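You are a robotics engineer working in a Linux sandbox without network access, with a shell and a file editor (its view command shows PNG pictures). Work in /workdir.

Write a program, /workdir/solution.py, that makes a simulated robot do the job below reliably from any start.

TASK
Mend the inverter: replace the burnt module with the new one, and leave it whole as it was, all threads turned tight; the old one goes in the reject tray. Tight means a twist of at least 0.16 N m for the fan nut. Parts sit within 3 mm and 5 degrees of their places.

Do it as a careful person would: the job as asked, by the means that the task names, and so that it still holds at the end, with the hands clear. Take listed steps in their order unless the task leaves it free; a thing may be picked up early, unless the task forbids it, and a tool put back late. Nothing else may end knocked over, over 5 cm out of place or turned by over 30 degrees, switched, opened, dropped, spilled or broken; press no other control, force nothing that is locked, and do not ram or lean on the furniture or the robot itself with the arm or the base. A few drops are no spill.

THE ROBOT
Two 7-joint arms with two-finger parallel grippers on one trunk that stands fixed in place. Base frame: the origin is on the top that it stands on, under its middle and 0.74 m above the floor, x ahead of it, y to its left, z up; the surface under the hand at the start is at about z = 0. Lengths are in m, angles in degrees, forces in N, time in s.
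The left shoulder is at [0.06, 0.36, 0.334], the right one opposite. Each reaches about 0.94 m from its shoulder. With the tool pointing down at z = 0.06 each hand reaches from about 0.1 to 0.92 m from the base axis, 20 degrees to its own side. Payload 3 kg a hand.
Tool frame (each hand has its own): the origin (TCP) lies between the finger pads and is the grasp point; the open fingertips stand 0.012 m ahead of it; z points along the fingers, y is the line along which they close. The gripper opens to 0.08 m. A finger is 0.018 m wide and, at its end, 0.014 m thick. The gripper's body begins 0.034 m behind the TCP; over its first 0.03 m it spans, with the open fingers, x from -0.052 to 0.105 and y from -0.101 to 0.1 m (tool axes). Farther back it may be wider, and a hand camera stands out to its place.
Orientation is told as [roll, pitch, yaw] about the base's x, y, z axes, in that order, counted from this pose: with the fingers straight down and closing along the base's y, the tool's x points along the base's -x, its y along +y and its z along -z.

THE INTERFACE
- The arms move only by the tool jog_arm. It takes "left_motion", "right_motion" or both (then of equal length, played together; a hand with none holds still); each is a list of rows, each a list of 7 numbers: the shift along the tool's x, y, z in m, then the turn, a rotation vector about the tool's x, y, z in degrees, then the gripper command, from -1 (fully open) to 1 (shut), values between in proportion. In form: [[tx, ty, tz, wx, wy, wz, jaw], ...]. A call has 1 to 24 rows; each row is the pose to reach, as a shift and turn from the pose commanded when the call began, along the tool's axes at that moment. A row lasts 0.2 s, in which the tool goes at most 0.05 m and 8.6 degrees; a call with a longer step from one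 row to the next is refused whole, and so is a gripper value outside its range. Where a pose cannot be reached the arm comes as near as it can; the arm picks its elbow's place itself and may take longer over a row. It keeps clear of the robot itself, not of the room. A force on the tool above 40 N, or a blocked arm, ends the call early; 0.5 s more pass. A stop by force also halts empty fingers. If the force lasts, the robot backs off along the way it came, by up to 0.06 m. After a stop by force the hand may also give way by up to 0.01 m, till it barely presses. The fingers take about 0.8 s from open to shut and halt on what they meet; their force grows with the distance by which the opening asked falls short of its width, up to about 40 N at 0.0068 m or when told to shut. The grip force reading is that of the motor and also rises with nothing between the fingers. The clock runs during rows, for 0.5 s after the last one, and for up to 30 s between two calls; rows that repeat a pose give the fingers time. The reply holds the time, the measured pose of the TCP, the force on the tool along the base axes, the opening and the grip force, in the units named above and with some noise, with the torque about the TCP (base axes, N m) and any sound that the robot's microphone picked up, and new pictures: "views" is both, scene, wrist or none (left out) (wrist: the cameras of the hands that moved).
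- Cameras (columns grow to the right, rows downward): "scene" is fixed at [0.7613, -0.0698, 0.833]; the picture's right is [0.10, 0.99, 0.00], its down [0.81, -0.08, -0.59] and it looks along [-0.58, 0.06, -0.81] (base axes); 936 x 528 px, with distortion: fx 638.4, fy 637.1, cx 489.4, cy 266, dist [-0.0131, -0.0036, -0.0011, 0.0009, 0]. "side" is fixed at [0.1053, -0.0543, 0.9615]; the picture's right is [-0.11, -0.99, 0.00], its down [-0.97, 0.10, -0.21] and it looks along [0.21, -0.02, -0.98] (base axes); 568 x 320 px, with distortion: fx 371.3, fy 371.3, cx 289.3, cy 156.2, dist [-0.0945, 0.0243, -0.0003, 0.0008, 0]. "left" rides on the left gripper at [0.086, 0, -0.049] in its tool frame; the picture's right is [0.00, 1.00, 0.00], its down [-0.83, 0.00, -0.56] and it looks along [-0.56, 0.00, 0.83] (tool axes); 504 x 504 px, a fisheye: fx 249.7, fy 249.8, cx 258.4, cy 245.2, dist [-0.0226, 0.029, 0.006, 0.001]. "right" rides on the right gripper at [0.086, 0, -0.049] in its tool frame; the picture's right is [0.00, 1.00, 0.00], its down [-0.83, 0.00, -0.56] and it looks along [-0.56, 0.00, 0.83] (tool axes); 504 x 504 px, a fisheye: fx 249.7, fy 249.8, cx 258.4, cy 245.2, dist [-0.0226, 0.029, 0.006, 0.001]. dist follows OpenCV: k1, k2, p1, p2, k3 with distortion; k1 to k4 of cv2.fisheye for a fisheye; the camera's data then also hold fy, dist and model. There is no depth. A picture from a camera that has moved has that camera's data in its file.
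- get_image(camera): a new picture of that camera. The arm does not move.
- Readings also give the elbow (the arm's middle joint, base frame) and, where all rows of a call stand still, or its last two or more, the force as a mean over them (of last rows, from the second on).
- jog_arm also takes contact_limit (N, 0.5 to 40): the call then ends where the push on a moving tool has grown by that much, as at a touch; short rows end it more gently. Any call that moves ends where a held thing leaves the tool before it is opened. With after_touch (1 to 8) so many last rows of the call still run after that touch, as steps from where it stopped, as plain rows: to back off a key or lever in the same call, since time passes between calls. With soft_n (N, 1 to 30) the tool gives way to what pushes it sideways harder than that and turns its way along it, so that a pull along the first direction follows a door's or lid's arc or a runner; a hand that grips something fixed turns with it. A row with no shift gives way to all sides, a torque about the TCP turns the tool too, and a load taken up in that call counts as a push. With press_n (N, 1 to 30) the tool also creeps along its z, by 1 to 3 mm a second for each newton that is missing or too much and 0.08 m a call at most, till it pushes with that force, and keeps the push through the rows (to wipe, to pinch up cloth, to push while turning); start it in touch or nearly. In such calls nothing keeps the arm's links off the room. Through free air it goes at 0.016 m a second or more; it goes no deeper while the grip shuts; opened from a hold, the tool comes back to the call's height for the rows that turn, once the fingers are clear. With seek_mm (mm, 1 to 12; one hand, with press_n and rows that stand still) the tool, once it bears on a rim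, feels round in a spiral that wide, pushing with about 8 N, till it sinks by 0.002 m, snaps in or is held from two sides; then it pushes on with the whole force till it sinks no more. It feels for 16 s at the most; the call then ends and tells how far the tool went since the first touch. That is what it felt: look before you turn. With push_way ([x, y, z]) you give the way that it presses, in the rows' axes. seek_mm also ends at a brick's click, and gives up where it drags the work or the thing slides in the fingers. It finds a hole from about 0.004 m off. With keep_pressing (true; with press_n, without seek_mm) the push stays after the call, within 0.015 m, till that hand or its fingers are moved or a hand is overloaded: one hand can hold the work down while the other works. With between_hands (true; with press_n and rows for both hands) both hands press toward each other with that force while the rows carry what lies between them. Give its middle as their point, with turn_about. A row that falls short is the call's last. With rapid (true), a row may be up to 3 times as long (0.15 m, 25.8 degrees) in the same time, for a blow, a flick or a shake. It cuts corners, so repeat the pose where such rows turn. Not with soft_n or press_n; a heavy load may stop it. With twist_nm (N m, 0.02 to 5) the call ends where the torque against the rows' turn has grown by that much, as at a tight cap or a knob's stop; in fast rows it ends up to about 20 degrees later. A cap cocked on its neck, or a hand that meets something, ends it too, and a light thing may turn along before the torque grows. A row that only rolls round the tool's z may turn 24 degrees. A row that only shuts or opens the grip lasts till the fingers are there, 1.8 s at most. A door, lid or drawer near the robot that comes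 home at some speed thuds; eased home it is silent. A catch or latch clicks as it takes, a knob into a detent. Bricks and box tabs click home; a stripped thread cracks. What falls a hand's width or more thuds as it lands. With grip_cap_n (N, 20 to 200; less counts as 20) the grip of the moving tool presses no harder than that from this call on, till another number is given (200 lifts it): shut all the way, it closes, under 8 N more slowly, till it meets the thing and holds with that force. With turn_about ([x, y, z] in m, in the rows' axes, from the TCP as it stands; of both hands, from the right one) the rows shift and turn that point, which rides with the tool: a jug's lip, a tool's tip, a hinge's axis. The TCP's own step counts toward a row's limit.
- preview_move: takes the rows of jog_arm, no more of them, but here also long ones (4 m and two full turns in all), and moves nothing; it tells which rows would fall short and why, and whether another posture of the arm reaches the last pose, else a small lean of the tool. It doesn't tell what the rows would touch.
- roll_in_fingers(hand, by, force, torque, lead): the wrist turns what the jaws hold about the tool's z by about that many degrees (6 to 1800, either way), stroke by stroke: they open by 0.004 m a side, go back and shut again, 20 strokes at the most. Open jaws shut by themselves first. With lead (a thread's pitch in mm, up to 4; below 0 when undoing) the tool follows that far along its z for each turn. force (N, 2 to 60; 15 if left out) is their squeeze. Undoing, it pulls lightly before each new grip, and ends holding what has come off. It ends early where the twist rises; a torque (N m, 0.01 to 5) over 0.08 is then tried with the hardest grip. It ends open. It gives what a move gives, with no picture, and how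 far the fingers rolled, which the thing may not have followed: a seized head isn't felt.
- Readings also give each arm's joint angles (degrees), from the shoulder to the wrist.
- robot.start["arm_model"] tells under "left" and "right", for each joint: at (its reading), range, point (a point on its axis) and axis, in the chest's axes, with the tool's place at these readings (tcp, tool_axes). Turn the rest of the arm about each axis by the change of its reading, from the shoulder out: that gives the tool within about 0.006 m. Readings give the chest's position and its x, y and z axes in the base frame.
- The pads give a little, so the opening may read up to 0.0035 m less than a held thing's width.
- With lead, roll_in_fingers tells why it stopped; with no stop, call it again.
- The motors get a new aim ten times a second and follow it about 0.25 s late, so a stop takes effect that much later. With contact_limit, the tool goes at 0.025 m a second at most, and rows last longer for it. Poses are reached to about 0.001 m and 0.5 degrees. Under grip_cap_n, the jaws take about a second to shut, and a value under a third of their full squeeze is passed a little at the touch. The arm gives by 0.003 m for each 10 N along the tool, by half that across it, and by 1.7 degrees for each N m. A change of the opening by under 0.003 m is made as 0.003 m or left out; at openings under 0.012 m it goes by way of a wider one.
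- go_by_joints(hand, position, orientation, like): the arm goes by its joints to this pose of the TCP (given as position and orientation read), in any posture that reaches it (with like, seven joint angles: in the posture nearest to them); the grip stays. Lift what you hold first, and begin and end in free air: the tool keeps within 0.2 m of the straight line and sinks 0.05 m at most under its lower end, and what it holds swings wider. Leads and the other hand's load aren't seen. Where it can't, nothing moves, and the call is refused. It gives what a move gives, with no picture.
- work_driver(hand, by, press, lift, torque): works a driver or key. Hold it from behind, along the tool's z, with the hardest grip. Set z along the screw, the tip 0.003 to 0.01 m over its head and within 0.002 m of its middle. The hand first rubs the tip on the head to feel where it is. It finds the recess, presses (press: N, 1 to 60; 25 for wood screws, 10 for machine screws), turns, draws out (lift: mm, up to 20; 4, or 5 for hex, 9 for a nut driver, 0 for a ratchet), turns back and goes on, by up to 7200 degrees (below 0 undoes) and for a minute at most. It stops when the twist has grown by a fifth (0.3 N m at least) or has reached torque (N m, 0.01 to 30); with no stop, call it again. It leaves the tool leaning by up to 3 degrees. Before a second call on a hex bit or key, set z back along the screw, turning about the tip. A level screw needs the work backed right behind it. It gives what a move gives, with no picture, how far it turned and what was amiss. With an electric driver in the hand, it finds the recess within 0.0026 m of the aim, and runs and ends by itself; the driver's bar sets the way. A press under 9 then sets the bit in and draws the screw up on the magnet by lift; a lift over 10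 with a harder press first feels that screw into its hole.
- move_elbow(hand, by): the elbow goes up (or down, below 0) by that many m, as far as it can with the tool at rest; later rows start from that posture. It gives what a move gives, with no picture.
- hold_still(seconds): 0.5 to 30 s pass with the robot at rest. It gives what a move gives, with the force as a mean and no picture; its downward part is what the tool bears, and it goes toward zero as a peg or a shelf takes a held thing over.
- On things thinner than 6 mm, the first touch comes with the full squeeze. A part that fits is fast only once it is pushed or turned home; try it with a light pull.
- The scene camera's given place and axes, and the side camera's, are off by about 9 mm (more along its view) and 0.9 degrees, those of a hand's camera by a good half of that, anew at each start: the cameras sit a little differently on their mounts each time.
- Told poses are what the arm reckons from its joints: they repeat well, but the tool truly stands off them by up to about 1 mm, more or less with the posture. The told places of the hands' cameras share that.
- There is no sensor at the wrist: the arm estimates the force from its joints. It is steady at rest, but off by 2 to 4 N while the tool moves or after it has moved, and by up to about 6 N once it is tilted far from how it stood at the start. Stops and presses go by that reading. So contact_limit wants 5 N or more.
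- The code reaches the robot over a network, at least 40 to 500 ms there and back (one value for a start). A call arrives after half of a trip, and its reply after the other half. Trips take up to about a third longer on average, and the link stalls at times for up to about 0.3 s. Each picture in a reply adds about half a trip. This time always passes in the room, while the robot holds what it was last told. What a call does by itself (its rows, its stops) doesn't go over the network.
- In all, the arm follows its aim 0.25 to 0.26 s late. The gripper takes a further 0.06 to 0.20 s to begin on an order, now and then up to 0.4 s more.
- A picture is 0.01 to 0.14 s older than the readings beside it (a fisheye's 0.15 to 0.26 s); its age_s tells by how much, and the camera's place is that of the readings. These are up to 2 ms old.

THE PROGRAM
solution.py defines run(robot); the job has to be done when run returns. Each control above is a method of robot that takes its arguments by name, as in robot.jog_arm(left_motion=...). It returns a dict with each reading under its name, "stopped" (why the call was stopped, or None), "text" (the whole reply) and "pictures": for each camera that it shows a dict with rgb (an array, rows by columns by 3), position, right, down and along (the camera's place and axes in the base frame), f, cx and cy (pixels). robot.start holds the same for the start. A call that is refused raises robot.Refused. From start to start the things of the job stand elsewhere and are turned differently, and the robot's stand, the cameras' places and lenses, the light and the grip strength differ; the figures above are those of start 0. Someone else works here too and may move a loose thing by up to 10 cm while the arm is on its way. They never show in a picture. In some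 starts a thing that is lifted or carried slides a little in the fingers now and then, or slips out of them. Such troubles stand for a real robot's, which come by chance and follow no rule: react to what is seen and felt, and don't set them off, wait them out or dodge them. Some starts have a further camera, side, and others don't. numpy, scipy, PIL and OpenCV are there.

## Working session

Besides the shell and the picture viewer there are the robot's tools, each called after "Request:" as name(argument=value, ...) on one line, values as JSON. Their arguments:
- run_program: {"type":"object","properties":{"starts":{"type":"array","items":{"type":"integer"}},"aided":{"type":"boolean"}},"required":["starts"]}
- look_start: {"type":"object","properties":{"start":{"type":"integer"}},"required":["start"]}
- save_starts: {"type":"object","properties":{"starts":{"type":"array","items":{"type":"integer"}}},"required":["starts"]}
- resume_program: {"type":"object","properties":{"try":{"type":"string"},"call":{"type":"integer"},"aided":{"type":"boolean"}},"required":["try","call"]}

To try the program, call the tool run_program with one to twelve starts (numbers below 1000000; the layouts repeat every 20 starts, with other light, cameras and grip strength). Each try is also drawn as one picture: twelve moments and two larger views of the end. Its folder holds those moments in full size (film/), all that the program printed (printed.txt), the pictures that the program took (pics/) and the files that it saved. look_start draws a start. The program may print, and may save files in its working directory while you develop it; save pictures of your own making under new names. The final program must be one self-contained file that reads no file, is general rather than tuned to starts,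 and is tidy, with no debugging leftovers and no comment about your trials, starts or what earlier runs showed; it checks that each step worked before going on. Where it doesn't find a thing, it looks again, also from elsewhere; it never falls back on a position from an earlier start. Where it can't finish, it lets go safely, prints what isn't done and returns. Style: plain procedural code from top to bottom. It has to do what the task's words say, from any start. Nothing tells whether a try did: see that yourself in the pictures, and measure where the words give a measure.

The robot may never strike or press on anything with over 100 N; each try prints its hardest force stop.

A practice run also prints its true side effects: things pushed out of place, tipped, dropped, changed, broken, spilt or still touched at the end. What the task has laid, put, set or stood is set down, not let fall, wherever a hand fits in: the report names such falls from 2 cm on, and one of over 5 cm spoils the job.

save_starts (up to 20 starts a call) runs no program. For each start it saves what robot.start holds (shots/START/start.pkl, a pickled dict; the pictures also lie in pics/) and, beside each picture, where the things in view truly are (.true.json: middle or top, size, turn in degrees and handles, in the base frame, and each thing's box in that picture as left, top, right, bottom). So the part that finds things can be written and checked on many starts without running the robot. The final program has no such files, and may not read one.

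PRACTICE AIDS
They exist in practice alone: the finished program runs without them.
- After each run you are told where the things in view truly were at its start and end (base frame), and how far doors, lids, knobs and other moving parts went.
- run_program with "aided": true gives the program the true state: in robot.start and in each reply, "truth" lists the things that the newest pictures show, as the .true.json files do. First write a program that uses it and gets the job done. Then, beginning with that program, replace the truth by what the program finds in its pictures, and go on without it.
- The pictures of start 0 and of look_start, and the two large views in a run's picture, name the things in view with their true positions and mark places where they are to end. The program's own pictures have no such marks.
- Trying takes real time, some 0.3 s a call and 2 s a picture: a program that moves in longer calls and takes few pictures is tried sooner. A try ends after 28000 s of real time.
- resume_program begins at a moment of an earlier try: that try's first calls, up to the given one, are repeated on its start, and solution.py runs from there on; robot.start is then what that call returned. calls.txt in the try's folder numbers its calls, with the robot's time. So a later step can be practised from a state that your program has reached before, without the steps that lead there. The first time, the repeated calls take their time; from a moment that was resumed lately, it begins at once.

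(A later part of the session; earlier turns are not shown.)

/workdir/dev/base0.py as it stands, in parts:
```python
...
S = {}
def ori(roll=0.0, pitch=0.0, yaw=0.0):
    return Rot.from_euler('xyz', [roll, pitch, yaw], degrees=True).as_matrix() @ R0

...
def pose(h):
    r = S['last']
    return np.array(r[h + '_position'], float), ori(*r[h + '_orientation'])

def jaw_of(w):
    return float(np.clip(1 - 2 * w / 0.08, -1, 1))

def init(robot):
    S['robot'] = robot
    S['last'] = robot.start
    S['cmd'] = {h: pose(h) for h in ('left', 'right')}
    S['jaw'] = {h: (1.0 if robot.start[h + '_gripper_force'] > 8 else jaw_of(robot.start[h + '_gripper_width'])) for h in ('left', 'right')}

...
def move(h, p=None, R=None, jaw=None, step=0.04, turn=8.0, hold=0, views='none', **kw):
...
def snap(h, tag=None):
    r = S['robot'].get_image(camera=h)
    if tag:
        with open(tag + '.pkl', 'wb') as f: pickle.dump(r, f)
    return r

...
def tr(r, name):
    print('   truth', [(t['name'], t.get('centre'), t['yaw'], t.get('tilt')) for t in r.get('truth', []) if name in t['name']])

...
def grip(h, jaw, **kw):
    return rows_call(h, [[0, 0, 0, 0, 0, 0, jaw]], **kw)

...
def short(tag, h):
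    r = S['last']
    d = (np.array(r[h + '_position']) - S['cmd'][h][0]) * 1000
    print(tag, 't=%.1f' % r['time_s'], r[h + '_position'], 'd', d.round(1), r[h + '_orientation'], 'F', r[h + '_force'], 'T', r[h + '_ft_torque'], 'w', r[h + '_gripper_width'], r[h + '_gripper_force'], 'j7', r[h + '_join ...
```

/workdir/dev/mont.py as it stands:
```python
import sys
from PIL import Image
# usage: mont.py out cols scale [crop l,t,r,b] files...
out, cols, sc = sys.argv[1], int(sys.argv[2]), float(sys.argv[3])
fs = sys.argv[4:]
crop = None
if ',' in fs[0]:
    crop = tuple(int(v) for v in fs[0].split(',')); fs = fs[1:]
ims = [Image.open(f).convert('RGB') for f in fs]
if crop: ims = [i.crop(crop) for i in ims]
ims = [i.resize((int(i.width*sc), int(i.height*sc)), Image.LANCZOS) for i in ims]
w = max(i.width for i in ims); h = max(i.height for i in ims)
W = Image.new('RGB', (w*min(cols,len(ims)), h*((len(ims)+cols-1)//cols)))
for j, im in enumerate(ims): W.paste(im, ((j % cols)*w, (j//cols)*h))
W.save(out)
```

```bash
cd /workdir; ls runs; D=$(ls -d runs/005*); cut -c1-170 $D/printed.txt | grep -v "^ turned [0-5]" | head -40; ls $D/pics | grep png | tr '\n' ' '
```

```text
002_start0
003_start0
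004_start0
004_start17
005_start0
at t=100.5 [0.3026, -0.0177, 0.0928] d [-1.4 -0.7  0.3] [-0.3, -0.1, -90.2] F [-0.7, -1.0, 0.5] T [-0.06, -0.24, 0.15] w 0.0344 0.0 j7 -30.6  
wound t=102.7 [0.3024, -0.0177, 0.0928] d [-1.6 -0.7  0.3] [0.1, 0.0, 114.9] F [-0.6, -0.2, 0.6] T [-0.09, -0.18, -0.07] w 0.0344 0.0 j7 -174.7  
 turned 6 t=160.6 [0.3023, -0.0176, 0.097] d [-1.7 -0.6 -2.2] [0.0, 0.1, 35.8] F [1.8, -2.1, -7.6] T [0.05, -0.26, -0.15] w 0.0216 40.1 j7 88.3  
 turned 7 t=169.1 [0.302, -0.0179, 0.0994] d [-2.  -0.9 -0.4] [0.2, 0.4, 35.5] F [0.7, -0.3, -0.9] T [-0.11, -0.03, -0.1] w 0.0214 39.8 j7 87.9  
off
lifted t=170.9 [0.3031, -0.0179, 0.1254] d [-0.9 -0.9  0.4] [0.2, 0.4, 35.5] F [-0.5, -0.1, -0.4] T [-0.11, -0.27, -0.08] w 0.0214 40.6 j7 89.7  
   truth [('fan nut', [0.393, 0.364, 0.015], -148.0, 0), ('fan nut', [0.303, -0.018, 0.117], -32.0, 0)]
over t=180.8 [0.3337, 0.3641, 0.0301] d [-0.3 -0.9 -0.4] [0.0, -0.2, -90.1] F [-0.2, 1.6, -1.1] T [-0.26, -0.04, 0.12] w 0.0214 40.4 j7 -155.3  
down t=182.8 [0.3332, 0.3643, 0.0227] d [0. 0. 0.] [0.0, -0.1, -90.1] F [0.3, 1.2, 1.8] T [-0.21, -0.1, -0.09] w 0.0214 40.2 j7 -157.7 stopped in row 7 (left hand): the f
   truth [('finned heat sink', [0.303, 0.044, 0.06], -90.0, 0), ('fan bracket', [0.303, 0.044, 0.084], -90.0, 0), ('new module', [0.272, -0.095, 0.021], -20.0, 8), ('fan 
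bracket t=194.9 [0.3036, 0.0449, 0.0923] d [-0.4 -0.1 -0.2] [-0.3, 0.1, -90.1] F [-0.4, -0.2, 0.1] T [0.0, -0.12, -0.03] w 0.0494 39.6 j7 -87.8  
lift t=196.6 [0.3036, 0.0446, 0.0982] d [-0.4 -0.4  0.2] [-0.3, 0.1, -90.1] F [-0.5, -0.6, -1.7] T [-0.09, -0.22, -0.05] w 0.0494 40.1 j7 -87.3  
lift t=198.7 [0.3041, 0.0446, 0.1245] d [ 0.1 -0.4 -0.5] [-0.4, 0.1, -90.1] F [0.1, -0.6, -2.5] T [0.03, -0.06, -0.07] w 0.0494 39.3 j7 -85.1  
   truth [('fan bracket', [0.304, 0.045, 0.116], -90.0, 0)]
over t=202.3 [0.3888, 0.2445, 0.0324] d [-0.2 -0.5 -1.1] [-0.3, 0.0, -90.1] F [0.7, 1.0, -1.7] T [-0.09, -0.09, 0.01] w 0.0494 40.1 j7 -128.2  
down t=204.4 [0.3889, 0.2442, 0.025] d [0. 0. 0.] [-0.3, 0.0, -90.1] F [0.0, -0.9, -0.7] T [0.15, -0.02, 0.02] w 0.0494 39.9 j7 -129.1 stopped in row 7 (left hand): the f
   truth [('finned heat sink', [0.303, 0.044, 0.06], -90.0, 0), ('fan bracket', [0.389, 0.244, 0.017], -90.0, 0), ('new module', [0.272, -0.095, 0.021], -20.0, 8), ('fan 
sink t=216.5 [0.3036, 0.0452, 0.0715] d [-0.4  0.2 -0.5] [-0.3, 0.1, -90.1] F [-0.4, 0.0, -0.2] T [-0.17, -0.16, -0.05] w 0.0498 40.2 j7 -89.3  
lift t=218.8 [0.3036, 0.0457, 0.0984] d [-0.4  0.7 -1.6] [-0.6, 0.1, -90.1] F [-3.7, -0.4, -3.4] T [-0.08, 0.07, -0.03] w 0.0498 39.9 j7 -87.0  
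lift t=221.1 [0.3039, 0.0454, 0.1296] d [-0.1  0.4 -0.4] [-0.4, 0.1, -90.1] F [0.5, -1.0, -4.0] T [-0.03, -0.2, -0.11] w 0.0498 39.6 j7 -84.2  
   truth [('finned heat sink', [0.304, 0.044, 0.118], -90.0, 0)]
over t=225.6 [0.2939, 0.2456, 0.0431] d [-0.1  0.6  0.1] [0.2, 0.0, -90.1] F [0.8, -0.2, -2.6] T [0.0, -0.01, 0.01] w 0.0498 40.2 j7 -115.7  
down t=227.6 [0.2944, 0.2449, 0.0344] d [0. 0. 0.] [0.2, 0.1, -90.1] F [1.1, 0.4, -2.4] T [-0.02, -0.09, 0.17] w 0.0498 40.0 j7 -116.0 stopped in row 6 (left hand): the f
   truth [('finned heat sink', [0.294, 0.244, 0.023], -90.0, 0), ('fan bracket', [0.389, 0.244, 0.017], -90.0, 0), ('new module', [0.272, -0.095, 0.021], -20.0, 8), ('fan
over t=246.6 [0.3042, 0.0447, 0.07] d [ 0.2 -0.3  0. ] [0.2, 0.0, 90.0] F [1.1, 0.8, 1.3] T [0.01, 0.18, 0.07] w 0.0499 0.1 j7 -21.8  
at t=249.8 [0.3033, 0.0448, 0.0479] d [-0.7 -0.2 -1.1] [0.2, -0.1, 90.0] F [-0.6, 0.7, 0.9] T [0.05, -0.18, 0.08] w 0.0499 0.0 j7 -19.8  
module t=251.5 [0.3025, 0.0448, 0.0482] d [-1.5 -0.2 -0.8] [0.3, 0.0, 90.0] F [-4.1, 1.7, 2.1] T [0.0, -0.05, -0.01] w 0.0352 40.0 j7 -20.0  
pull t=253.0 [0.3025, 0.0448, 0.0482] d [-1.5 -0.2 -2.8] [0.3, 0.0, 90.0] F [-1.3, 3.7, -3.7] T [0.02, -0.07, 0.01] w 0.0352 39.8 j7 -19.9  
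pull t=254.2 [0.304, 0.0441, 0.0524] d [ 0.  -0.9 -0.6] [0.2, 0.0, 90.0] F [1.0, 0.7, 1.2] T [0.01, -0.02, -0.1] w 0.0352 39.9 j7 -20.3  ['heard: pop']
pull t=255.4 [0.3038, 0.0445, 0.0541] d [-0.2 -0.5 -0.9] [0.2, 0.0, 90.0] F [-0.7, 1.1, -2.9] T [-0.05, -0.18, -0.1] w 0.0352 40.0 j7 -20.4  
pull t=256.6 [0.304, 0.0446, 0.0561] d [ 0.  -0.4 -0.9] [0.2, 0.0, 90.0] F [-1.6, 0.1, -2.5] T [0.04, -0.26, -0.12] w 0.0352 40.3 j7 -20.6  
pull t=257.7 [0.3037, 0.0447, 0.0583] d [-0.3 -0.3 -0.7] [0.2, 0.0, 90.0] F [-1.5, 0.0, -2.1] T [0.01, -0.19, -0.11] w 0.0352 39.4 j7 -20.7  
pull t=258.8 [0.3037, 0.0445, 0.0603] d [-0.3 -0.5 -0.7] [0.2, 0.0, 90.0] F [-1.0, -1.8, -0.6] T [0.26, -0.14, -0.12] w 0.0352 40.2 j7 -20.9  
pull t=259.9 [0.3037, 0.0445, 0.0623] d [-0.3 -0.5 -0.7] [0.2, 0.0, 90.0] F [-1.9, -3.2, -0.3] T [0.44, -0.23, -0.15] w 0.0352 40.2 j7 -21.0  
pull t=261.1 [0.3036, 0.0446, 0.0643] d [-0.4 -0.4 -0.7] [0.2, 0.0, 90.0] F [0.0, -0.1, -0.4] T [0.13, -0.05, -0.18] w 0.0352 40.4 j7 -21.2  
   truth [('new module', [0.272, -0.095, 0.021], -19.0, 8), ('burnt module', [0.304, 0.044, 0.057], -90.0, 0)]
060_left.png 096_left.png 100_left.png 106_left.png 108_left.png 111_left.png 114_left.png 116_left.png 118_left.png 120_left.png 126_left.png 128_left.png 131_left.png 133_left.png 135_left.png 138_left.png 140_left.png 142_left.png 148_left.png 150_left.png 153_left.png 155_left.png 159_right.png 161_right.png 163_right.png 165_right.png 176_right.png 178_right.png 
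```

```bash
cd /workdir; P=runs/005_start0/pics; python3 dev/mont.py view/a.png 4 1.45 92,110,432,410 $P/100_left.png $P/108_left.png $P/111_left.png $P/120_left.png $P/128_left.png $P/133_left.png $P/138_left.png $P/142_left.png $P/153_left.png $P/155_left.png $P/161_right.png $P/176_right.png
```

```text
(no output)
```

View /workdir/view/a.png

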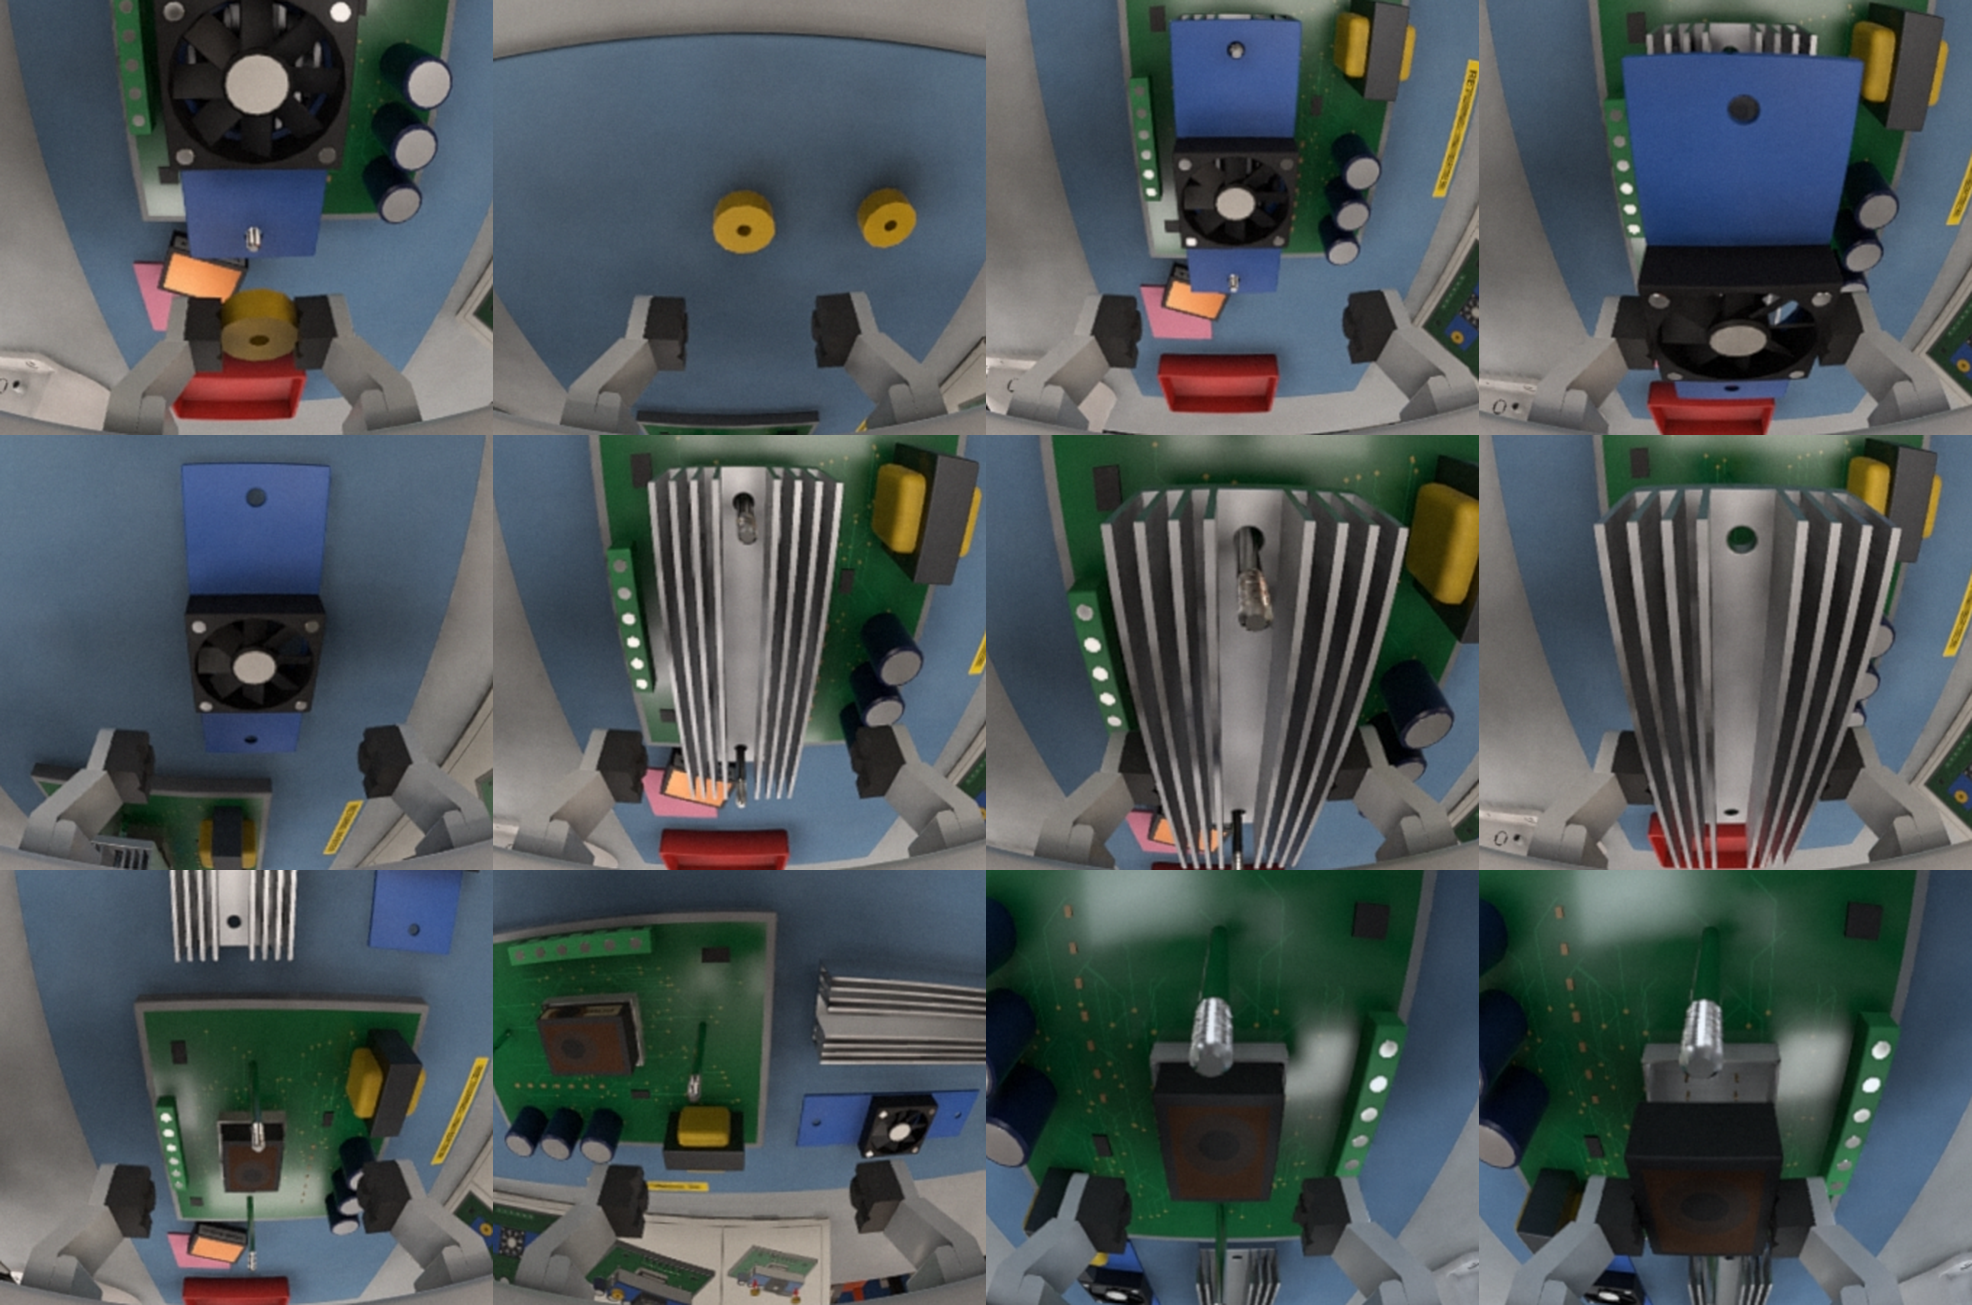

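```bash
cd /workdir; cat >> dev/base0.py <<'EOF'

def settle(h, p, R, n=3, tol=0.0003):
    for _ in range(n):
        q, Q = pose(h)
        if np.linalg.norm(q - p) < tol and np.linalg.norm(Rot.from_matrix(Q.T @ R).as_rotvec(degrees=True)) < 0.25: break
        S['cmd'][h] = (q, Q)
        move(h, p, R)
    S['cmd'][h] = (np.array(p, float), R)

def things(r):
    return {t['name']: t for t in r['truth'] if 'centre' in t}
EOF
cat > dev/ex5.py <<'EOF'

def down(h, z, limit=5):
    p = S['cmd'][h][0]
    return move(h, [p[0], p[1], z], contact_limit=limit, step=0.002)

def go(h, p, R=None, **kw):
    move(h, p, R, **kw)
    settle(h, *S['cmd'][h])

def run(robot):
    init(robot)
    cx, cy = 0.3025, 0.044
    h = 'right'
    D = ori(0, 0, 90)
    go(h, [cx, cy, 0.12], D); snap(h)
    move(h, [cx, cy, 0.14], ori(0, 0, 0), hold=1); snap(h)
    move(h, [0.30, -0.27, 0.14], ori(0, 0, 45), hold=1); snap(h)
    move(h, [0.30, -0.27, 0.045]); down(h, 0.03); short('tray', h)
    grip(h, jaw_of(0.046)); move(h, [0.30, -0.27, 0.10], hold=1); snap(h)
    M = ori(0, 0, -19)
    move(h, [0.272, -0.095, 0.12], M, jaw=jaw_of(0.056)); snap(h)
    go(h, [0.272, -0.095, 0.06]); snap(h)
    go(h, [0.272, -0.095, 0.0345]); snap(h)
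    grip(h, 1); short('new', h); snap(h)
    move(h, [0.272, -0.095, 0.12], hold=1); tr(snap(h), 'new')
    go(h, [cx, cy, 0.12], D); tr(snap(h), 'new')
    go(h, [cx, cy, 0.066], D); short('over socket', h); tr(snap(h), 'new')
    down(h, 0.045); short('touch', h); tr(snap(h), 'new')
    for k in range(8):
        p = S['cmd'][h][0]
        r = move(h, p - [0, 0, 0.001], hold=1); short('push', h)
        if 'click' in r['text']: break
    tr(snap(h), 'new')
    grip(h, jaw_of(0.05)); short('open', h)
    move(h, [cx, cy, 0.08], hold=1); tr(snap(h), '')
    move(h, [cx, cy, 0.12], hold=1); snap(h)
    move(h, [0.36, -0.3, 0.25], ori())
    h = 'left'
    D = ori(0, 0, -90)
    go(h, [0.294, 0.244, 0.12], D, jaw=jaw_of(0.066)); snap(h)
    go(h, [0.294, 0.244, 0.07]); snap(h)
    go(h, [0.294, 0.244, 0.035]); grip(h, 1); short('sink', h); snap(h)
    move(h, [0.294, 0.244, 0.125])
    go(h, [cx, cy, 0.125]); snap(h)
    go(h, [cx, cy, 0.116]); short('over', h); tr(snap(h), 'sink')
EOF
cat dev/base0.py dev/ex5.py > solution.py
```

```text
(no output)
```

Request:
resume_program(try="runs/005_start0", call=104, aided=true)

```text
start 0: the program ran to its end; ended at 303 s after 81 calls; force stops 4, the hardest at 51 N; side effects: none; picture: runs/006_start0/film.png
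truly, at the start (base frame, m): finned heat sink middle [0.304, 0.045, 0.06], turned -90.0 degrees; fan bracket middle [0.304, 0.045, 0.084], turned -90.0 degrees; new module middle [0.272, -0.096, 0.021], turned -20.0 degrees; fan nut middle [0.304, 0.107, 0.085], turned -90.0 degrees; fan nut middle [0.304, -0.017, 0.085], turned -90.0 degrees; burnt module middle [0.304, 0.045, 0.035], turned -90.0 degrees; reject tray top [0.287, -0.27, 0.012], turned -90.0 degrees; inverter leaflet middle [0.615, 0.004, 0.133], turned -94.0 degrees; inverter chassis middle [0.322, 0.045, 0.047], turned -90.0 degrees; repair kit board middle [0.327, 0.045, 0.006], turned -90.0 degrees; reject tray middle [0.287, -0.27, 0.023], turned -90.0 degrees
truly, at the end (base frame, m): finned heat sink middle [0.303, 0.044, 0.06], turned -90.0 degrees; fan bracket middle [0.389, 0.244, 0.017], turned -90.0 degrees; new module middle [0.272, -0.094, 0.021], turned -21.0 degrees; fan nut middle [0.393, 0.365, 0.015], turned -148.0 degrees; fan nut middle [0.333, 0.364, 0.015], turned -158.0 degrees; burnt module middle [0.302, 0.044, 0.035], turned -90.0 degrees; reject tray top [0.287, -0.27, 0.012], turned -90.0 degrees; inverter chassis middle [0.32, 0.044, 0.047], turned -90.0 degrees; repair kit board middle [0.327, 0.045, 0.006], turned -90.0 degrees; reject tray middle [0.287, -0.27, 0.023], turned -90.0 degrees; inverter leaflet middle [0.615, 0.004, 0.133], turned -94.0 degrees
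 ['stops so far: 3, the hardest at 51 N']
push t=260.5 [0.2792, -0.0964, 0.0482] d [-0.2  0.4  1.1] [1.9, 1.1, -21.3] F [-0.5, -2.5, 5.1] T [0.58, -0.22, -0.06] w 0.0 0.0 j7 119.6  ['stops so far: 3, the hardest at 51 N']
push t=261.6 [0.2794, -0.0964, 0.0481] d [0.  0.4 2. ] [2.0, 1.1, -21.1] F [-1.4, -0.1, 6.3] T [0.5, -0.26, 0.01] w 0.0 0.1 j7 119.6  ['stops so far: 3, the hardest at 51 N']
push t=262.8 [0.2795, -0.0963, 0.0479] d [0.1 0.5 2.8] [2.1, 1.4, -21.0] F [-3.0, 0.2, 9.2] T [0.58, -0.41, 0.06] w 0.0 0.0 j7 119.1  ['stops so far: 3, the hardest at 51 N']
push t=263.9 [0.2795, -0.0963, 0.0478] d [0.1 0.5 3.7] [2.1, 1.4, -21.0] F [-2.8, -0.5, 9.3] T [0.65, -0.4, 0.05] w 0.0 0.0 j7 119.2  ['stops so far: 3, the hardest at 51 N']
push t=265.0 [0.2795, -0.0962, 0.0476] d [0.1 0.6 4.5] [2.4, 1.4, -21.0] F [-3.1, -0.6, 11.2] T [0.82, -0.45, 0.05] w 0.0 0.1 j7 119.8  ['stops so far: 3, the hardest at 51 N']
push t=266.1 [0.2795, -0.0962, 0.0476] d [0.1 0.6 5.5] [2.4, 1.4, -21.0] F [-3.3, -0.9, 11.3] T [0.85, -0.48, 0.04] w 0.0 0.0 j7 119.7  ['stops so far: 3, the hardest at 51 N']
push t=267.4 [0.2797, -0.096, 0.0471] d [0.3 0.8 6. ] [2.7, 1.6, -20.9] F [-3.2, -1.4, 13.2] T [1.09, -0.49, 0.03] w 0.0 0.1 j7 119.8  ['stops so far: 3, the hardest at 51 N']
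   truth [('new module', [0.272, -0.095, 0.021], -19.0, 8)]
open t=269.8 [0.2797, -0.096, 0.047] d [0.3 0.8 5.9] [2.8, 1.6, -20.8] F [-0.2, 0.5, 0.2] T [-0.02, -0.04, -0.05] w 0.0499 0.1 j7 119.8  ['stops so far: 3, the hardest at 51 N']
   truth [('finned heat sink', [0.303, 0.044, 0.06], -90.0, 0), ('fan bracket', [0.389, 0.244, 0.017], -90.0, 0), ('new module', [0.272, -0.094, 0.021], -21.0, 8), ('fan nut', [0.393, 0.365, 0.015], -148.0, 0), ('fan nut', [0.333, 0.364, 0.015], -158.0, 0), ('burnt module', [0.302, 0.044, 0.035], -90.0, 0), ('reject tray', None, -90.0, None), ('inverter chassis', [0.32, 0.044, 0.047], -90.0, 0), ('repair kit board', [0.327, 0.045, 0.006], -90.0, 0), ('reject tray', [0.287, -0.27, 0.023], -90.0, 0), ('inverter leaflet', [0.615, 0.004, 0.133], -94.0, 0)]
sink t=290.8 [0.2945, 0.2435, 0.0346] d [ 0.5 -0.5 -0.4] [-0.4, -0.2, -90.0] F [-1.4, -1.0, -0.1] T [0.08, -0.27, -0.13] w 0.0 31.4 j7 -115.8  ['stops so far: 4, the hardest at 51 N']
over t=302.2 [0.302, 0.0439, 0.1159] d [-0.5 -0.1 -0.1] [0.0, 0.4, -90.0] F [0.6, -0.9, 0.1] T [-0.07, -0.07, 0.03] w 0.0 31.2 j7 -85.9  ['stops so far: 4, the hardest at 51 N']
   truth [('finned heat sink', [0.303, 0.044, 0.06], -90.0, 0)]
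```

```bash
cd /workdir; D=$(ls -d runs/006*); cut -c1-200 $D/printed.txt | head -12; ls $D/pics | grep png | tr '\n' ' '; tail -1 $D/calls.txt
```

```text
tray t=227.3 [0.2674, -0.2558, 0.2232] d [-32.6  14.2 193.2] [-0.3, 0.6, -9.2] F [-0.6, -0.1, 1.1] T [0.04, -0.06, 0.06] w 0.08 0.0 j7 -14.8  
new t=249.1 [0.281, -0.097, 0.0485] d [ 9. -2. 14.] [1.8, 1.2, -21.9] F [4.2, -3.4, 9.6] T [1.14, -0.21, -0.55] w 0.0 28.2 j7 118.7  ['stops so far: 2, the hardest at 40 N']
   truth [('new module', [0.272, -0.095, 0.021], -20.0, 8)]
   truth [('new module', [0.272, -0.095, 0.021], -20.0, 8)]
over socket t=256.2 [0.2791, -0.0968, 0.0491] d [0. 0. 0.] [1.5, 1.0, -21.2] F [-1.5, -0.9, -0.5] T [0.17, -0.21, 0.01] w 0.0 0.1 j7 119.2 stopped in row 2 (right hand): the force on the tool passed i
   truth [('new module', [0.272, -0.095, 0.021], -20.0, 8)]
touch t=257.9 [0.2794, -0.0968, 0.0491] d [0. 0. 0.] [1.4, 1.0, -21.2] F [-1.2, -1.2, -0.1] T [0.26, -0.13, 0.01] w 0.0 0.1 j7 119.0 stopped in row 3 (right hand): the force on the tool changed by as 
   truth [('new module', [0.272, -0.095, 0.021], -20.0, 8)]
push t=259.4 [0.2795, -0.0967, 0.0489] d [0.1 0.1 0.8] [1.6, 1.0, -21.1] F [-1.2, -1.0, 1.7] T [0.35, -0.18, 0.02] w 0.0 0.1 j7 119.3  ['stops so far: 3, the hardest at 51 N']
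push t=260.5 [0.2792, -0.0964, 0.0482] d [-0.2  0.4  1.1] [1.9, 1.1, -21.3] F [-0.5, -2.5, 5.1] T [0.58, -0.22, -0.06] w 0.0 0.0 j7 119.6  ['stops so far: 3, the hardest at 51 N']
push t=261.6 [0.2794, -0.0964, 0.0481] d [0.  0.4 2. ] [2.0, 1.1, -21.1] F [-1.4, -0.1, 6.3] T [0.5, -0.26, 0.01] w 0.0 0.1 j7 119.6  ['stops so far: 3, the hardest at 51 N']
push t=262.8 [0.2795, -0.0963, 0.0479] d [0.1 0.5 2.8] [2.1, 1.4, -21.0] F [-3.0, 0.2, 9.2] T [0.58, -0.41, 0.06] w 0.0 0.0 j7 119.1  ['stops so far: 3, the hardest at 51 N']
139_right.png 141_right.png 144_right.png 149_right.png 151_right.png 157_right.png 162_right.png 164_right.png 166_right.png 172_right.png 174_right.png 176_right.png 186_right.png 189_right.png 191_right.png 198_left.png 203_left.png 209_left.png 216_left.png 221_left.png 185 302.4 s get_image
```

```bash
cd /workdir; sed -n '104p' runs/005_start0/calls.txt; tail -2 runs/005_start0/calls.txt; cat dev/base0.py dev/ex5.py > solution.py
```

```text
104 212.7 s jog_arm
145 263.9 s jog_arm
146 264.1 s get_image
```

Request:
resume_program(try="runs/005_start0", call=146, aided=true)

```text
start 0: the program ran to its end; ended at 380 s after 81 calls; force stops 0; side effects: md base was pushed out of place; md base is still touched; md sink is still touched; md burnt was dropped, not set down; picture: runs/007_start0/film.png
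truly, at the start (base frame, m): finned heat sink middle [0.304, 0.045, 0.06], turned -90.0 degrees; fan bracket middle [0.304, 0.045, 0.084], turned -90.0 degrees; new module middle [0.272, -0.096, 0.021], turned -20.0 degrees; fan nut middle [0.304, 0.107, 0.085], turned -90.0 degrees; fan nut middle [0.304, -0.017, 0.085], turned -90.0 degrees; burnt module middle [0.304, 0.045, 0.035], turned -90.0 degrees; reject tray top [0.287, -0.27, 0.012], turned -90.0 degrees; inverter leaflet middle [0.615, 0.004, 0.133], turned -94.0 degrees; inverter chassis middle [0.322, 0.045, 0.047], turned -90.0 degrees; repair kit board middle [0.327, 0.045, 0.006], turned -90.0 degrees; reject tray middle [0.287, -0.27, 0.023], turned -90.0 degrees
truly, at the end (base frame, m): finned heat sink middle [0.303, 0.044, 0.104], turned -90.0 degrees; fan bracket middle [0.389, 0.244, 0.017], turned -90.0 degrees; new module middle [0.272, -0.095, 0.021], turned -19.0 degrees; fan nut middle [0.393, 0.364, 0.015], turned -148.0 degrees; fan nut middle [0.333, 0.364, 0.015], turned -158.0 degrees; burnt module middle [0.3, -0.262, 0.022], turned -136.0 degrees; reject tray top [0.287, -0.27, 0.012], turned -90.0 degrees; inverter chassis middle [0.362, -0.318, 0.254], turned -180.0 degrees; repair kit board middle [0.327, 0.045, 0.006], turned -90.0 degrees; reject tray middle [0.287, -0.27, 0.023], turned -90.0 degrees; inverter leaflet middle [0.615, 0.004, 0.133], turned -94.0 degrees
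.0  
   truth [('new module', [0.272, -0.095, 0.021], -19.0, 8)]
touch t=313.9 [0.3036, 0.0445, 0.0454] d [1.1 0.5 0.4] [-0.1, 0.0, 90.4] F [-0.6, 2.6, 2.1] T [-0.23, -0.06, 0.08] w 0.0 29.9 j7 -1.5  
   truth [('new module', [0.272, -0.095, 0.021], -19.0, 8)]
push t=315.4 [0.3036, 0.0442, 0.0442] d [1.1 0.2 0.2] [-0.1, 0.0, 90.4] F [-0.9, 2.3, 0.1] T [-0.19, -0.1, 0.09] w 0.0 29.1 j7 -1.3  
push t=316.5 [0.3035, 0.0441, 0.0434] d [1.  0.1 0.4] [-0.1, 0.0, 90.4] F [-1.9, 1.0, 0.3] T [-0.03, -0.21, 0.1] w 0.0 29.4 j7 -1.2  
push t=317.6 [0.3035, 0.0441, 0.0423] d [1.  0.1 0.3] [-0.1, 0.0, 90.4] F [-0.7, 0.9, -0.3] T [-0.04, -0.1, 0.06] w 0.0 29.5 j7 -1.1  
push t=318.7 [0.3027, 0.0444, 0.0415] d [0.2 0.4 0.5] [-0.1, 0.0, 90.4] F [-0.9, 2.5, 0.1] T [-0.17, -0.14, 0.06] w 0.0 30.1 j7 -0.8  
push t=319.9 [0.3028, 0.0443, 0.0405] d [0.3 0.3 0.5] [-0.1, 0.0, 90.4] F [-0.9, 1.9, -0.5] T [-0.14, -0.14, 0.1] w 0.0 29.4 j7 -0.7  
push t=321.0 [0.3025, 0.0443, 0.0394] d [0.  0.3 0.4] [-0.1, 0.0, 90.4] F [-1.8, 1.4, -0.8] T [-0.07, -0.21, 0.1] w 0.0 29.4 j7 -0.5  
push t=322.1 [0.3025, 0.0444, 0.0384] d [0.  0.4 0.4] [-0.1, 0.0, 90.4] F [-0.1, 1.2, 0.0] T [-0.05, -0.04, 0.12] w 0.0 29.3 j7 -0.4  
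push t=323.3 [0.3026, 0.0442, 0.0376] d [0.1 0.2 0.6] [-0.1, 0.0, 90.4] F [0.1, 0.4, 1.9] T [0.05, 0.02, 0.16] w 0.0 29.1 j7 -0.3  
   truth [('new module', [0.272, -0.095, 0.021], -19.0, 8)]
open t=329.9 [0.3023, 0.0441, 0.0377] d [-0.2  0.1  0.7] [-0.4, -0.1, 90.1] F [-5.1, -0.2, -1.1] T [0.12, -0.51, -0.1] w 0.0083 0.0 j7 0.4  
   truth [('finned heat sink', [0.294, 0.244, 0.023], -90.0, 0), ('fan bracket', [0.389, 0.244, 0.017], -90.0, 0), ('new module', [0.272, -0.095, 0.021], -19.0, 8), ('fan nut', [0.393, 0.364, 0.015], -148.0, 0), ('fan nut', [0.333, 0.364, 0.015], -158.0, 0), ('burnt module', [0.3, -0.262, 0.022], -136.0, 0), ('reject tray', None, -90.0, None), ('inverter chassis', [0.321, 0.043, 0.084], -90.0, 1), ('repair kit board', [0.327, 0.045, 0.006], -90.0, 0), ('inverter leaflet', [0.615, 0.004, 0.133], -94.0, 0), ('reject tray', [0.287, -0.27, 0.023], -90.0, 0), ('carton leaflet', [0.35, 0.764, 0.133], 180.0, 0)]
sink t=363.1 [0.2941, 0.244, 0.0351] d [0.1 0.  0.1] [-0.1, -0.2, -90.0] F [-1.5, 0.5, 0.0] T [0.08, 0.02, 0.07] w 0.0498 40.3 j7 -124.1  
over t=379.6 [0.3025, 0.0439, 0.1159] d [ 0.  -0.1 -0.1] [-0.1, -0.1, -90.1] F [-0.2, -0.7, -3.2] T [-0.1, -0.21, -0.01] w 0.0498 39.9 j7 -86.6  
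   truth [('finned heat sink', [0.303, 0.044, 0.104], -90.0, 0)]
```

```bash
cd /workdir; D=$(ls -d runs/007*); cut -c1-180 $D/printed.txt | head -9; ls $D/pics | grep png | tr '\n' ' '; tail -1 $D/calls.txt
```

```text
tray t=279.5 [0.3004, -0.2624, 0.1221] d [ 0.4  7.6 92.1] [0.2, 0.3, 43.9] F [0.1, -0.5, 0.9] T [0.05, -0.01, 0.1] w 0.0352 39.9 j7 -71.8  
new t=295.9 [0.2716, -0.0945, 0.0599] d [-0.4  0.5 25.4] [0.2, 0.2, -19.2] F [-1.9, 0.1, -1.2] T [0.04, -0.2, -0.02] w 0.0 29.7 j7 15.5  
   truth [('new module', [0.272, -0.095, 0.021], -19.0, 8)]
   truth [('new module', [0.272, -0.095, 0.021], -19.0, 8)]
over socket t=310.7 [0.3038, 0.0438, 0.0666] d [ 1.3 -0.2  0.6] [-0.1, 0.0, 89.9] F [-0.1, 1.3, -2.2] T [-0.15, 0.05, -0.14] w 0.0 29.7 j7 -4.0  
   truth [('new module', [0.272, -0.095, 0.021], -19.0, 8)]
touch t=313.9 [0.3036, 0.0445, 0.0454] d [1.1 0.5 0.4] [-0.1, 0.0, 90.4] F [-0.6, 2.6, 2.1] T [-0.23, -0.06, 0.08] w 0.0 29.9 j7 -1.5  
   truth [('new module', [0.272, -0.095, 0.021], -19.0, 8)]
push t=315.4 [0.3036, 0.0442, 0.0442] d [1.1 0.2 0.2] [-0.1, 0.0, 90.4] F [-0.9, 2.3, 0.1] T [-0.19, -0.1, 0.09] w 0.0 29.1 j7 -1.3  
181_right.png 186_right.png 188_right.png 190_right.png 196_right.png 198_right.png 203_right.png 208_right.png 211_right.png 213_right.png 218_right.png 224_right.png 226_right.png 235_right.png 239_right.png 241_right.png 248_left.png 253_left.png 257_left.png 264_left.png 268_left.png 227 379.8 s get_image
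```

```bash
cd /workdir; ls runs/007_start0/film; python3 dev/mont.py view/a.png 3 0.6 $(ls runs/007_start0/film/*.png | sed -n '1,12p' | tail -6); cat > dev/kin.py <<'EOF'
import numpy as np, pickle
from scipy.spatial.transform import Rotation as Rot
d = pickle.load(open('/workdir/shots/0/start.pkl', 'rb'))
AM = d['arm_model']; CH = np.array([0, 0, 0.334])
R0 = np.diag([-1.0, 1.0, -1.0])
def ori(roll=0.0, pitch=0.0, yaw=0.0):
    return Rot.from_euler('xyz', [roll, pitch, yaw], degrees=True).as_matrix() @ R0
def fk(h, q):
    m = AM[h]; R = np.eye(3); t = CH.copy(); P = []; A = []
    for i in range(7):
        p = np.array(m['point'][i]); a = np.array(m['axis'][i]); a = a / np.linalg.norm(a)
        P.append(R @ p + t); A.append(R @ a)
        Q = Rot.from_rotvec(a * np.radians(q[i] - m['at'][i])).as_matrix()
        t = t + R @ (p - Q @ p); R = R @ Q
    return R @ np.array(m['tcp']) + t, R @ np.array(m['tool_axes']).T, np.array(P), np.array(A)
def ik(h, p, Rt, q, fix=None):
    q = np.array(q, float)
    for _ in range(60):
        x, R, P, A = fk(h, q)
        e = np.r_[p - x, Rot.from_matrix(Rt @ R.T).as_rotvec()]
        J = np.vstack([np.cross(A, x - P).T, A.T])
        if fix is not None: J[:, fix] = 0
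        dq = J.T @ np.linalg.solve(J @ J.T + 1e-5 * np.eye(6), e)
        q += np.degrees(dq) * min(1, 0.3 / max(1e-9, np.abs(dq).max()))
        if np.linalg.norm(e) < 1e-5: break
    return q, np.linalg.norm(e)
if __name__ == '__main__':
    for h, pts in (('right', [([0.3, -0.27, 0.035], 45), ([0.237, -0.37, 0.035], 45), ([0.26, -0.37, 0.035], 90), ([0.272, -0.095, 0.035], -19), ([0.13, -0.222, 0.03], -23), ([0.113, -0.096, 0.03], -17), ([0.254, 0.045, 0.049], 90)]), ('left', [([0.254, 0.107, 0.09], -90), ([0.244, 0.245, 0.035], -90), ([0.13, -0.222, 0.03], -23)])):
        for p, yaw in pts:
            for q3 in (0, 40, -40):
                s = np.array(AM[h]['at']); s[2] = q3; s[1] = 10
                az = np.degrees(np.arctan2(p[1] - AM[h]['point'][0][1], p[0] - 0.06))
                s[0] = (az if h == 'right' else -az) - q3
                q, e = ik(h, np.array(p), ori(0, 0, yaw), s, fix=2)
                print(h, p, yaw, q.round(0), '%.4f' % e, fk(h, q)[2][3].round(3))
EOF
python3 dev/kin.py
```

```text
00_211s.png
01_224s.png
02_237s.png
03_250s.png
04_264s.png
05_280s.png
06_294s.png
07_310s.png
08_330s.png
09_348s.png
10_368s.png
11_380s.png
right [0.3, -0.27, 0.035] 45 [ 21.   9.   0. 178.   0.  -7. -24.] 0.0000 [ 0.183 -0.314  0.633]
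right [0.3, -0.27, 0.035] 45 [  -4.   20.   40.  159.  110.  -14. -121.] 0.0000 [ 0.232 -0.318  0.608]
right [0.3, -0.27, 0.035] 45 [ 40.  15. -40. 171. -76.  -8.  32.] 0.0338 [ 0.203 -0.308  0.623]
right [0.237, -0.37, 0.035] 45 [ -3.   9.   0. 189.   0. -19. -48.] 0.0000 [ 0.193 -0.367  0.632]
right [0.237, -0.37, 0.035] 45 [-35.  12.  40. 188.  24. -19. -64.] 0.0000 [ 0.196 -0.392  0.629]
right [0.237, -0.37, 0.035] 45 [   8.   12.  -40.  173. -116.   -6.   40.] 0.0893 [ 0.193 -0.394  0.63 ]
right [0.26, -0.37, 0.035] 90 [ -3.   8.   0. 186.   0. -14. -93.] 0.0000 [ 0.188 -0.366  0.634]
right [0.26, -0.37, 0.035] 90 [ -34.   11.   40.  185.   29.  -15. -112.] 0.0000 [ 0.192 -0.385  0.632]
right [0.26, -0.37, 0.035] 90 [ 28.  11. -40. 185. -29. -15. -74.] 0.0000 [ 0.194 -0.348  0.632]
right [0.272, -0.095, 0.035] -19 [ 51.  13.   0. 164.  -0.   2.  70.] 0.0000 [ 0.156 -0.24   0.622]
right [0.272, -0.095, 0.035] -19 [ -4.  21.  40. 158. -68.  15. 120.] 0.0000 [ 0.237 -0.32   0.606]
right [0.272, -0.095, 0.035] -19 [107.  21. -40. 158.  68.  15.  21.] 0.0000 [ 0.06  -0.179  0.606]
right [0.13, -0.222, 0.03] -23 [ 63.  15.   0. 191.   0. -26.  86.] 0.0000 [ 0.133 -0.217  0.618]
right [0.13, -0.222, 0.03] -23 [ 53.  12.  40. 173. 125.  -5.  -8.] 0.1176 [ 0.095 -0.225  0.629]
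right [0.13, -0.222, 0.03] -23 [  70.   12.  -40.  175. -121.   -5.  174.] 0.1306 [ 0.153 -0.258  0.63 ]
right [0.113, -0.096, 0.03] -17 [ 97.  14.   0. 166.  79.  -0.  35.] 0.0000 [ 0.04  -0.205  0.621]
right [0.113, -0.096, 0.03] -17 [ 16.  19.  40. 165. -89.  12. 161.] 0.0000 [ 0.201 -0.263  0.612]
right [0.113, -0.096, 0.03] -17 [141.  19. -40. 165.  89.  12.  31.] 0.0000 [-0.033 -0.216  0.612]
right [0.254, 0.045, 0.049] 90 [ 64.  19.   0. 146.  -0.  15. -26.] 0.0000 [ 0.138 -0.196  0.605]
right [0.254, 0.045, 0.049] 90 [ 17.  27.  40. 142. -48.  23.   9.] 0.0000 [ 0.237 -0.252  0.587]
right [0.254, 0.045, 0.049] 90 [112.  27. -40. 142.  48.  23. -60.] 0.0000 [ 0.033 -0.155  0.587]
left [0.254, 0.107, 0.09] -90 [ 53.  -3.   0. 170.  -0.  13. -37.] 0.0000 [0.1   0.307 0.654]
left [0.254, 0.107, 0.09] -90 [ 16.  -4.  40. 170.  10.  13. -45.] 0.0000 [0.087 0.297 0.653]
left [0.254, 0.107, 0.09] -90 [ 89.  -4. -40. 170. -10.  13. -30.] 0.0000 [0.113 0.317 0.653]
left [0.244, 0.245, 0.035] -90 [ 32.   8.   0. 184.   0. -12. -58.] 0.0000 [0.168 0.292 0.635]
left [0.244, 0.245, 0.035] -90 [  3.  11.  40. 182.  35. -13. -82.] 0.0000 [0.181 0.301 0.631]
left [0.244, 0.245, 0.035] -90 [ 61.  11. -40. 182. -35. -13. -34.] 0.0000 [0.166 0.277 0.631]
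left [0.13, -0.222, 0.03] -23 [ 83.  36.   0. 118.  -0.  27.  60.] 0.0000 [0.09  0.11  0.543]
left [0.13, -0.222, 0.03] -23 [ 42.  46.  40. 114. -49.  38.  92.] 0.0000 [0.226 0.138 0.506]
left [0.13, -0.222, 0.03] -23 [124.  46. -40. 114.  49.  38.  29.] 0.0000 [-0.049  0.105  0.506]
```

View /workdir/view/a.png

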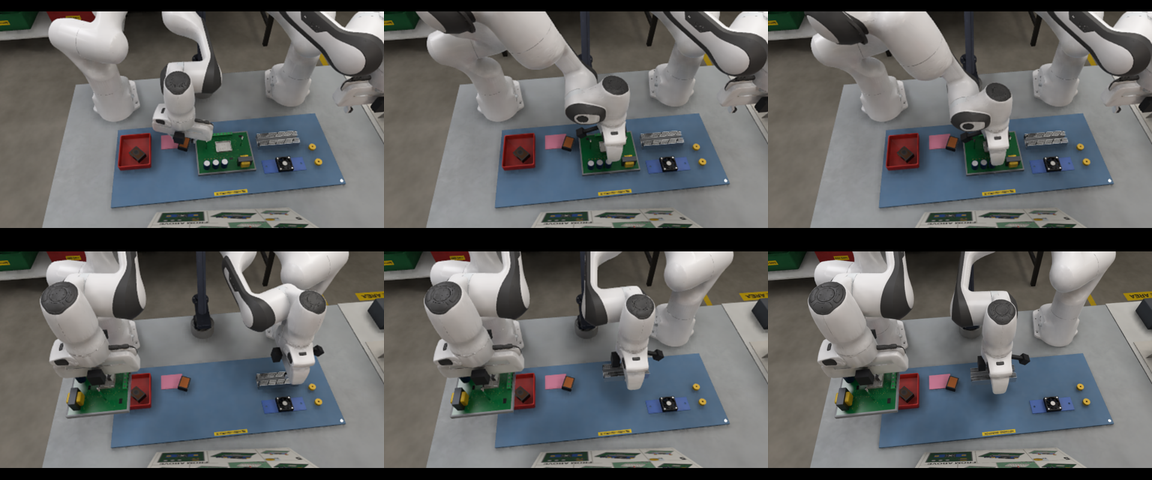

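```bash
cd /workdir; python3 - <<'EOF'
import sys; sys.path.insert(0,'dev')
import numpy as np, cv2, json
def load(p):
    c=json.load(open(p[:-4]+'.json')); c={k:(np.array(v) if isinstance(v,list) else v) for k,v in c.items()}
    c['rgb']=cv2.imread(p); return c
def projr(c,P):
    q=(P-c['position'])@np.array([c['right'],c['down'],c['along']]).T
    uv,_=cv2.projectPoints(q.reshape(-1,1,3),np.zeros(3),np.zeros(3),np.array([[c['f'],0,c['cx']],[0,c['fy'],c['cy']],[0,0,1]]),c['dist'].astype(float))
    return uv.reshape(-1,2)
def ortho(c,o,a,b,na,nb,res,gs):
    i,j=np.meshgrid(np.arange(na),np.arange(nb))
    P=np.array(o)+(i.ravel()[:,None]*np.array(a)+j.ravel()[:,None]*np.array(b))*res
    uv=projr(c,P).astype(np.float32).reshape(nb,na,2)
    g=cv2.remap(c['rgb'],uv[...,0],uv[...,1],cv2.INTER_CUBIC)
    g=(255*(g/255.)**0.7).astype(np.uint8)
    g[::3,::gs]=(0,0,255); g[::gs,::3]=(0,0,255)
    return g
# side-on (plane y=0) from starts 14, 17 ; top (z=0.03) from start 0
a=ortho(load('shots/14/pics/000_scene.png'),[-0.2,0,0.35],[1,0,0],[0,0,-1],500,500,0.0008,62)
b=ortho(load('shots/17/pics/000_scene.png'),[-0.2,0,0.35],[1,0,0],[0,0,-1],500,500,0.0008,62)
c=ortho(load('shots/10/pics/000_side.png'),[0.2,0.45,0.0],[0,-1,0],[-1,0,0],900,500,0.001,50)
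cv2.imwrite('view/a.png',np.hstack([a,b,c]))
for s in range(20):
    print(s, json.load(open(f'shots/{s}/pics/000_side.json'))['position'], end=' ')
EOF
```

```text
0 [0.1053, -0.0543, 0.9615] 1 [0.9528, 0.0613, 0.6858] 2 [0.0572, 0.65, 0.7224] 3 [0.9373, -0.0431, 0.776] 4 [0.0937, -0.0988, 1.0017] 5 [0.1785, -0.81, 0.5928] 6 [0.0798, 0.6196, 0.6002] 7 [0.9649, -0.3109, 0.7232] 8 [0.0759, 0.605, 0.6938] 9 [0.0692, -0.6574, 0.7332] 10 [-0.034, 0.3044, 0.8642] 11 [0.0906, -0.136, 1.0064] 12 [0.1691, -0.7033, 0.6924] 13 [0.1377, 0.1057, 0.9382] 14 [0.1269, 0.5451, 0.7056] 15 [0.0842, -0.1529, 0.9992] 16 [0.0184, -0.6592, 0.7058] 17 [0.1371, 0.5498, 0.5859] 18 [0.008, -0.7562, 0.6219] 19 [0.9784, -0.1487, 0.6346] 
```

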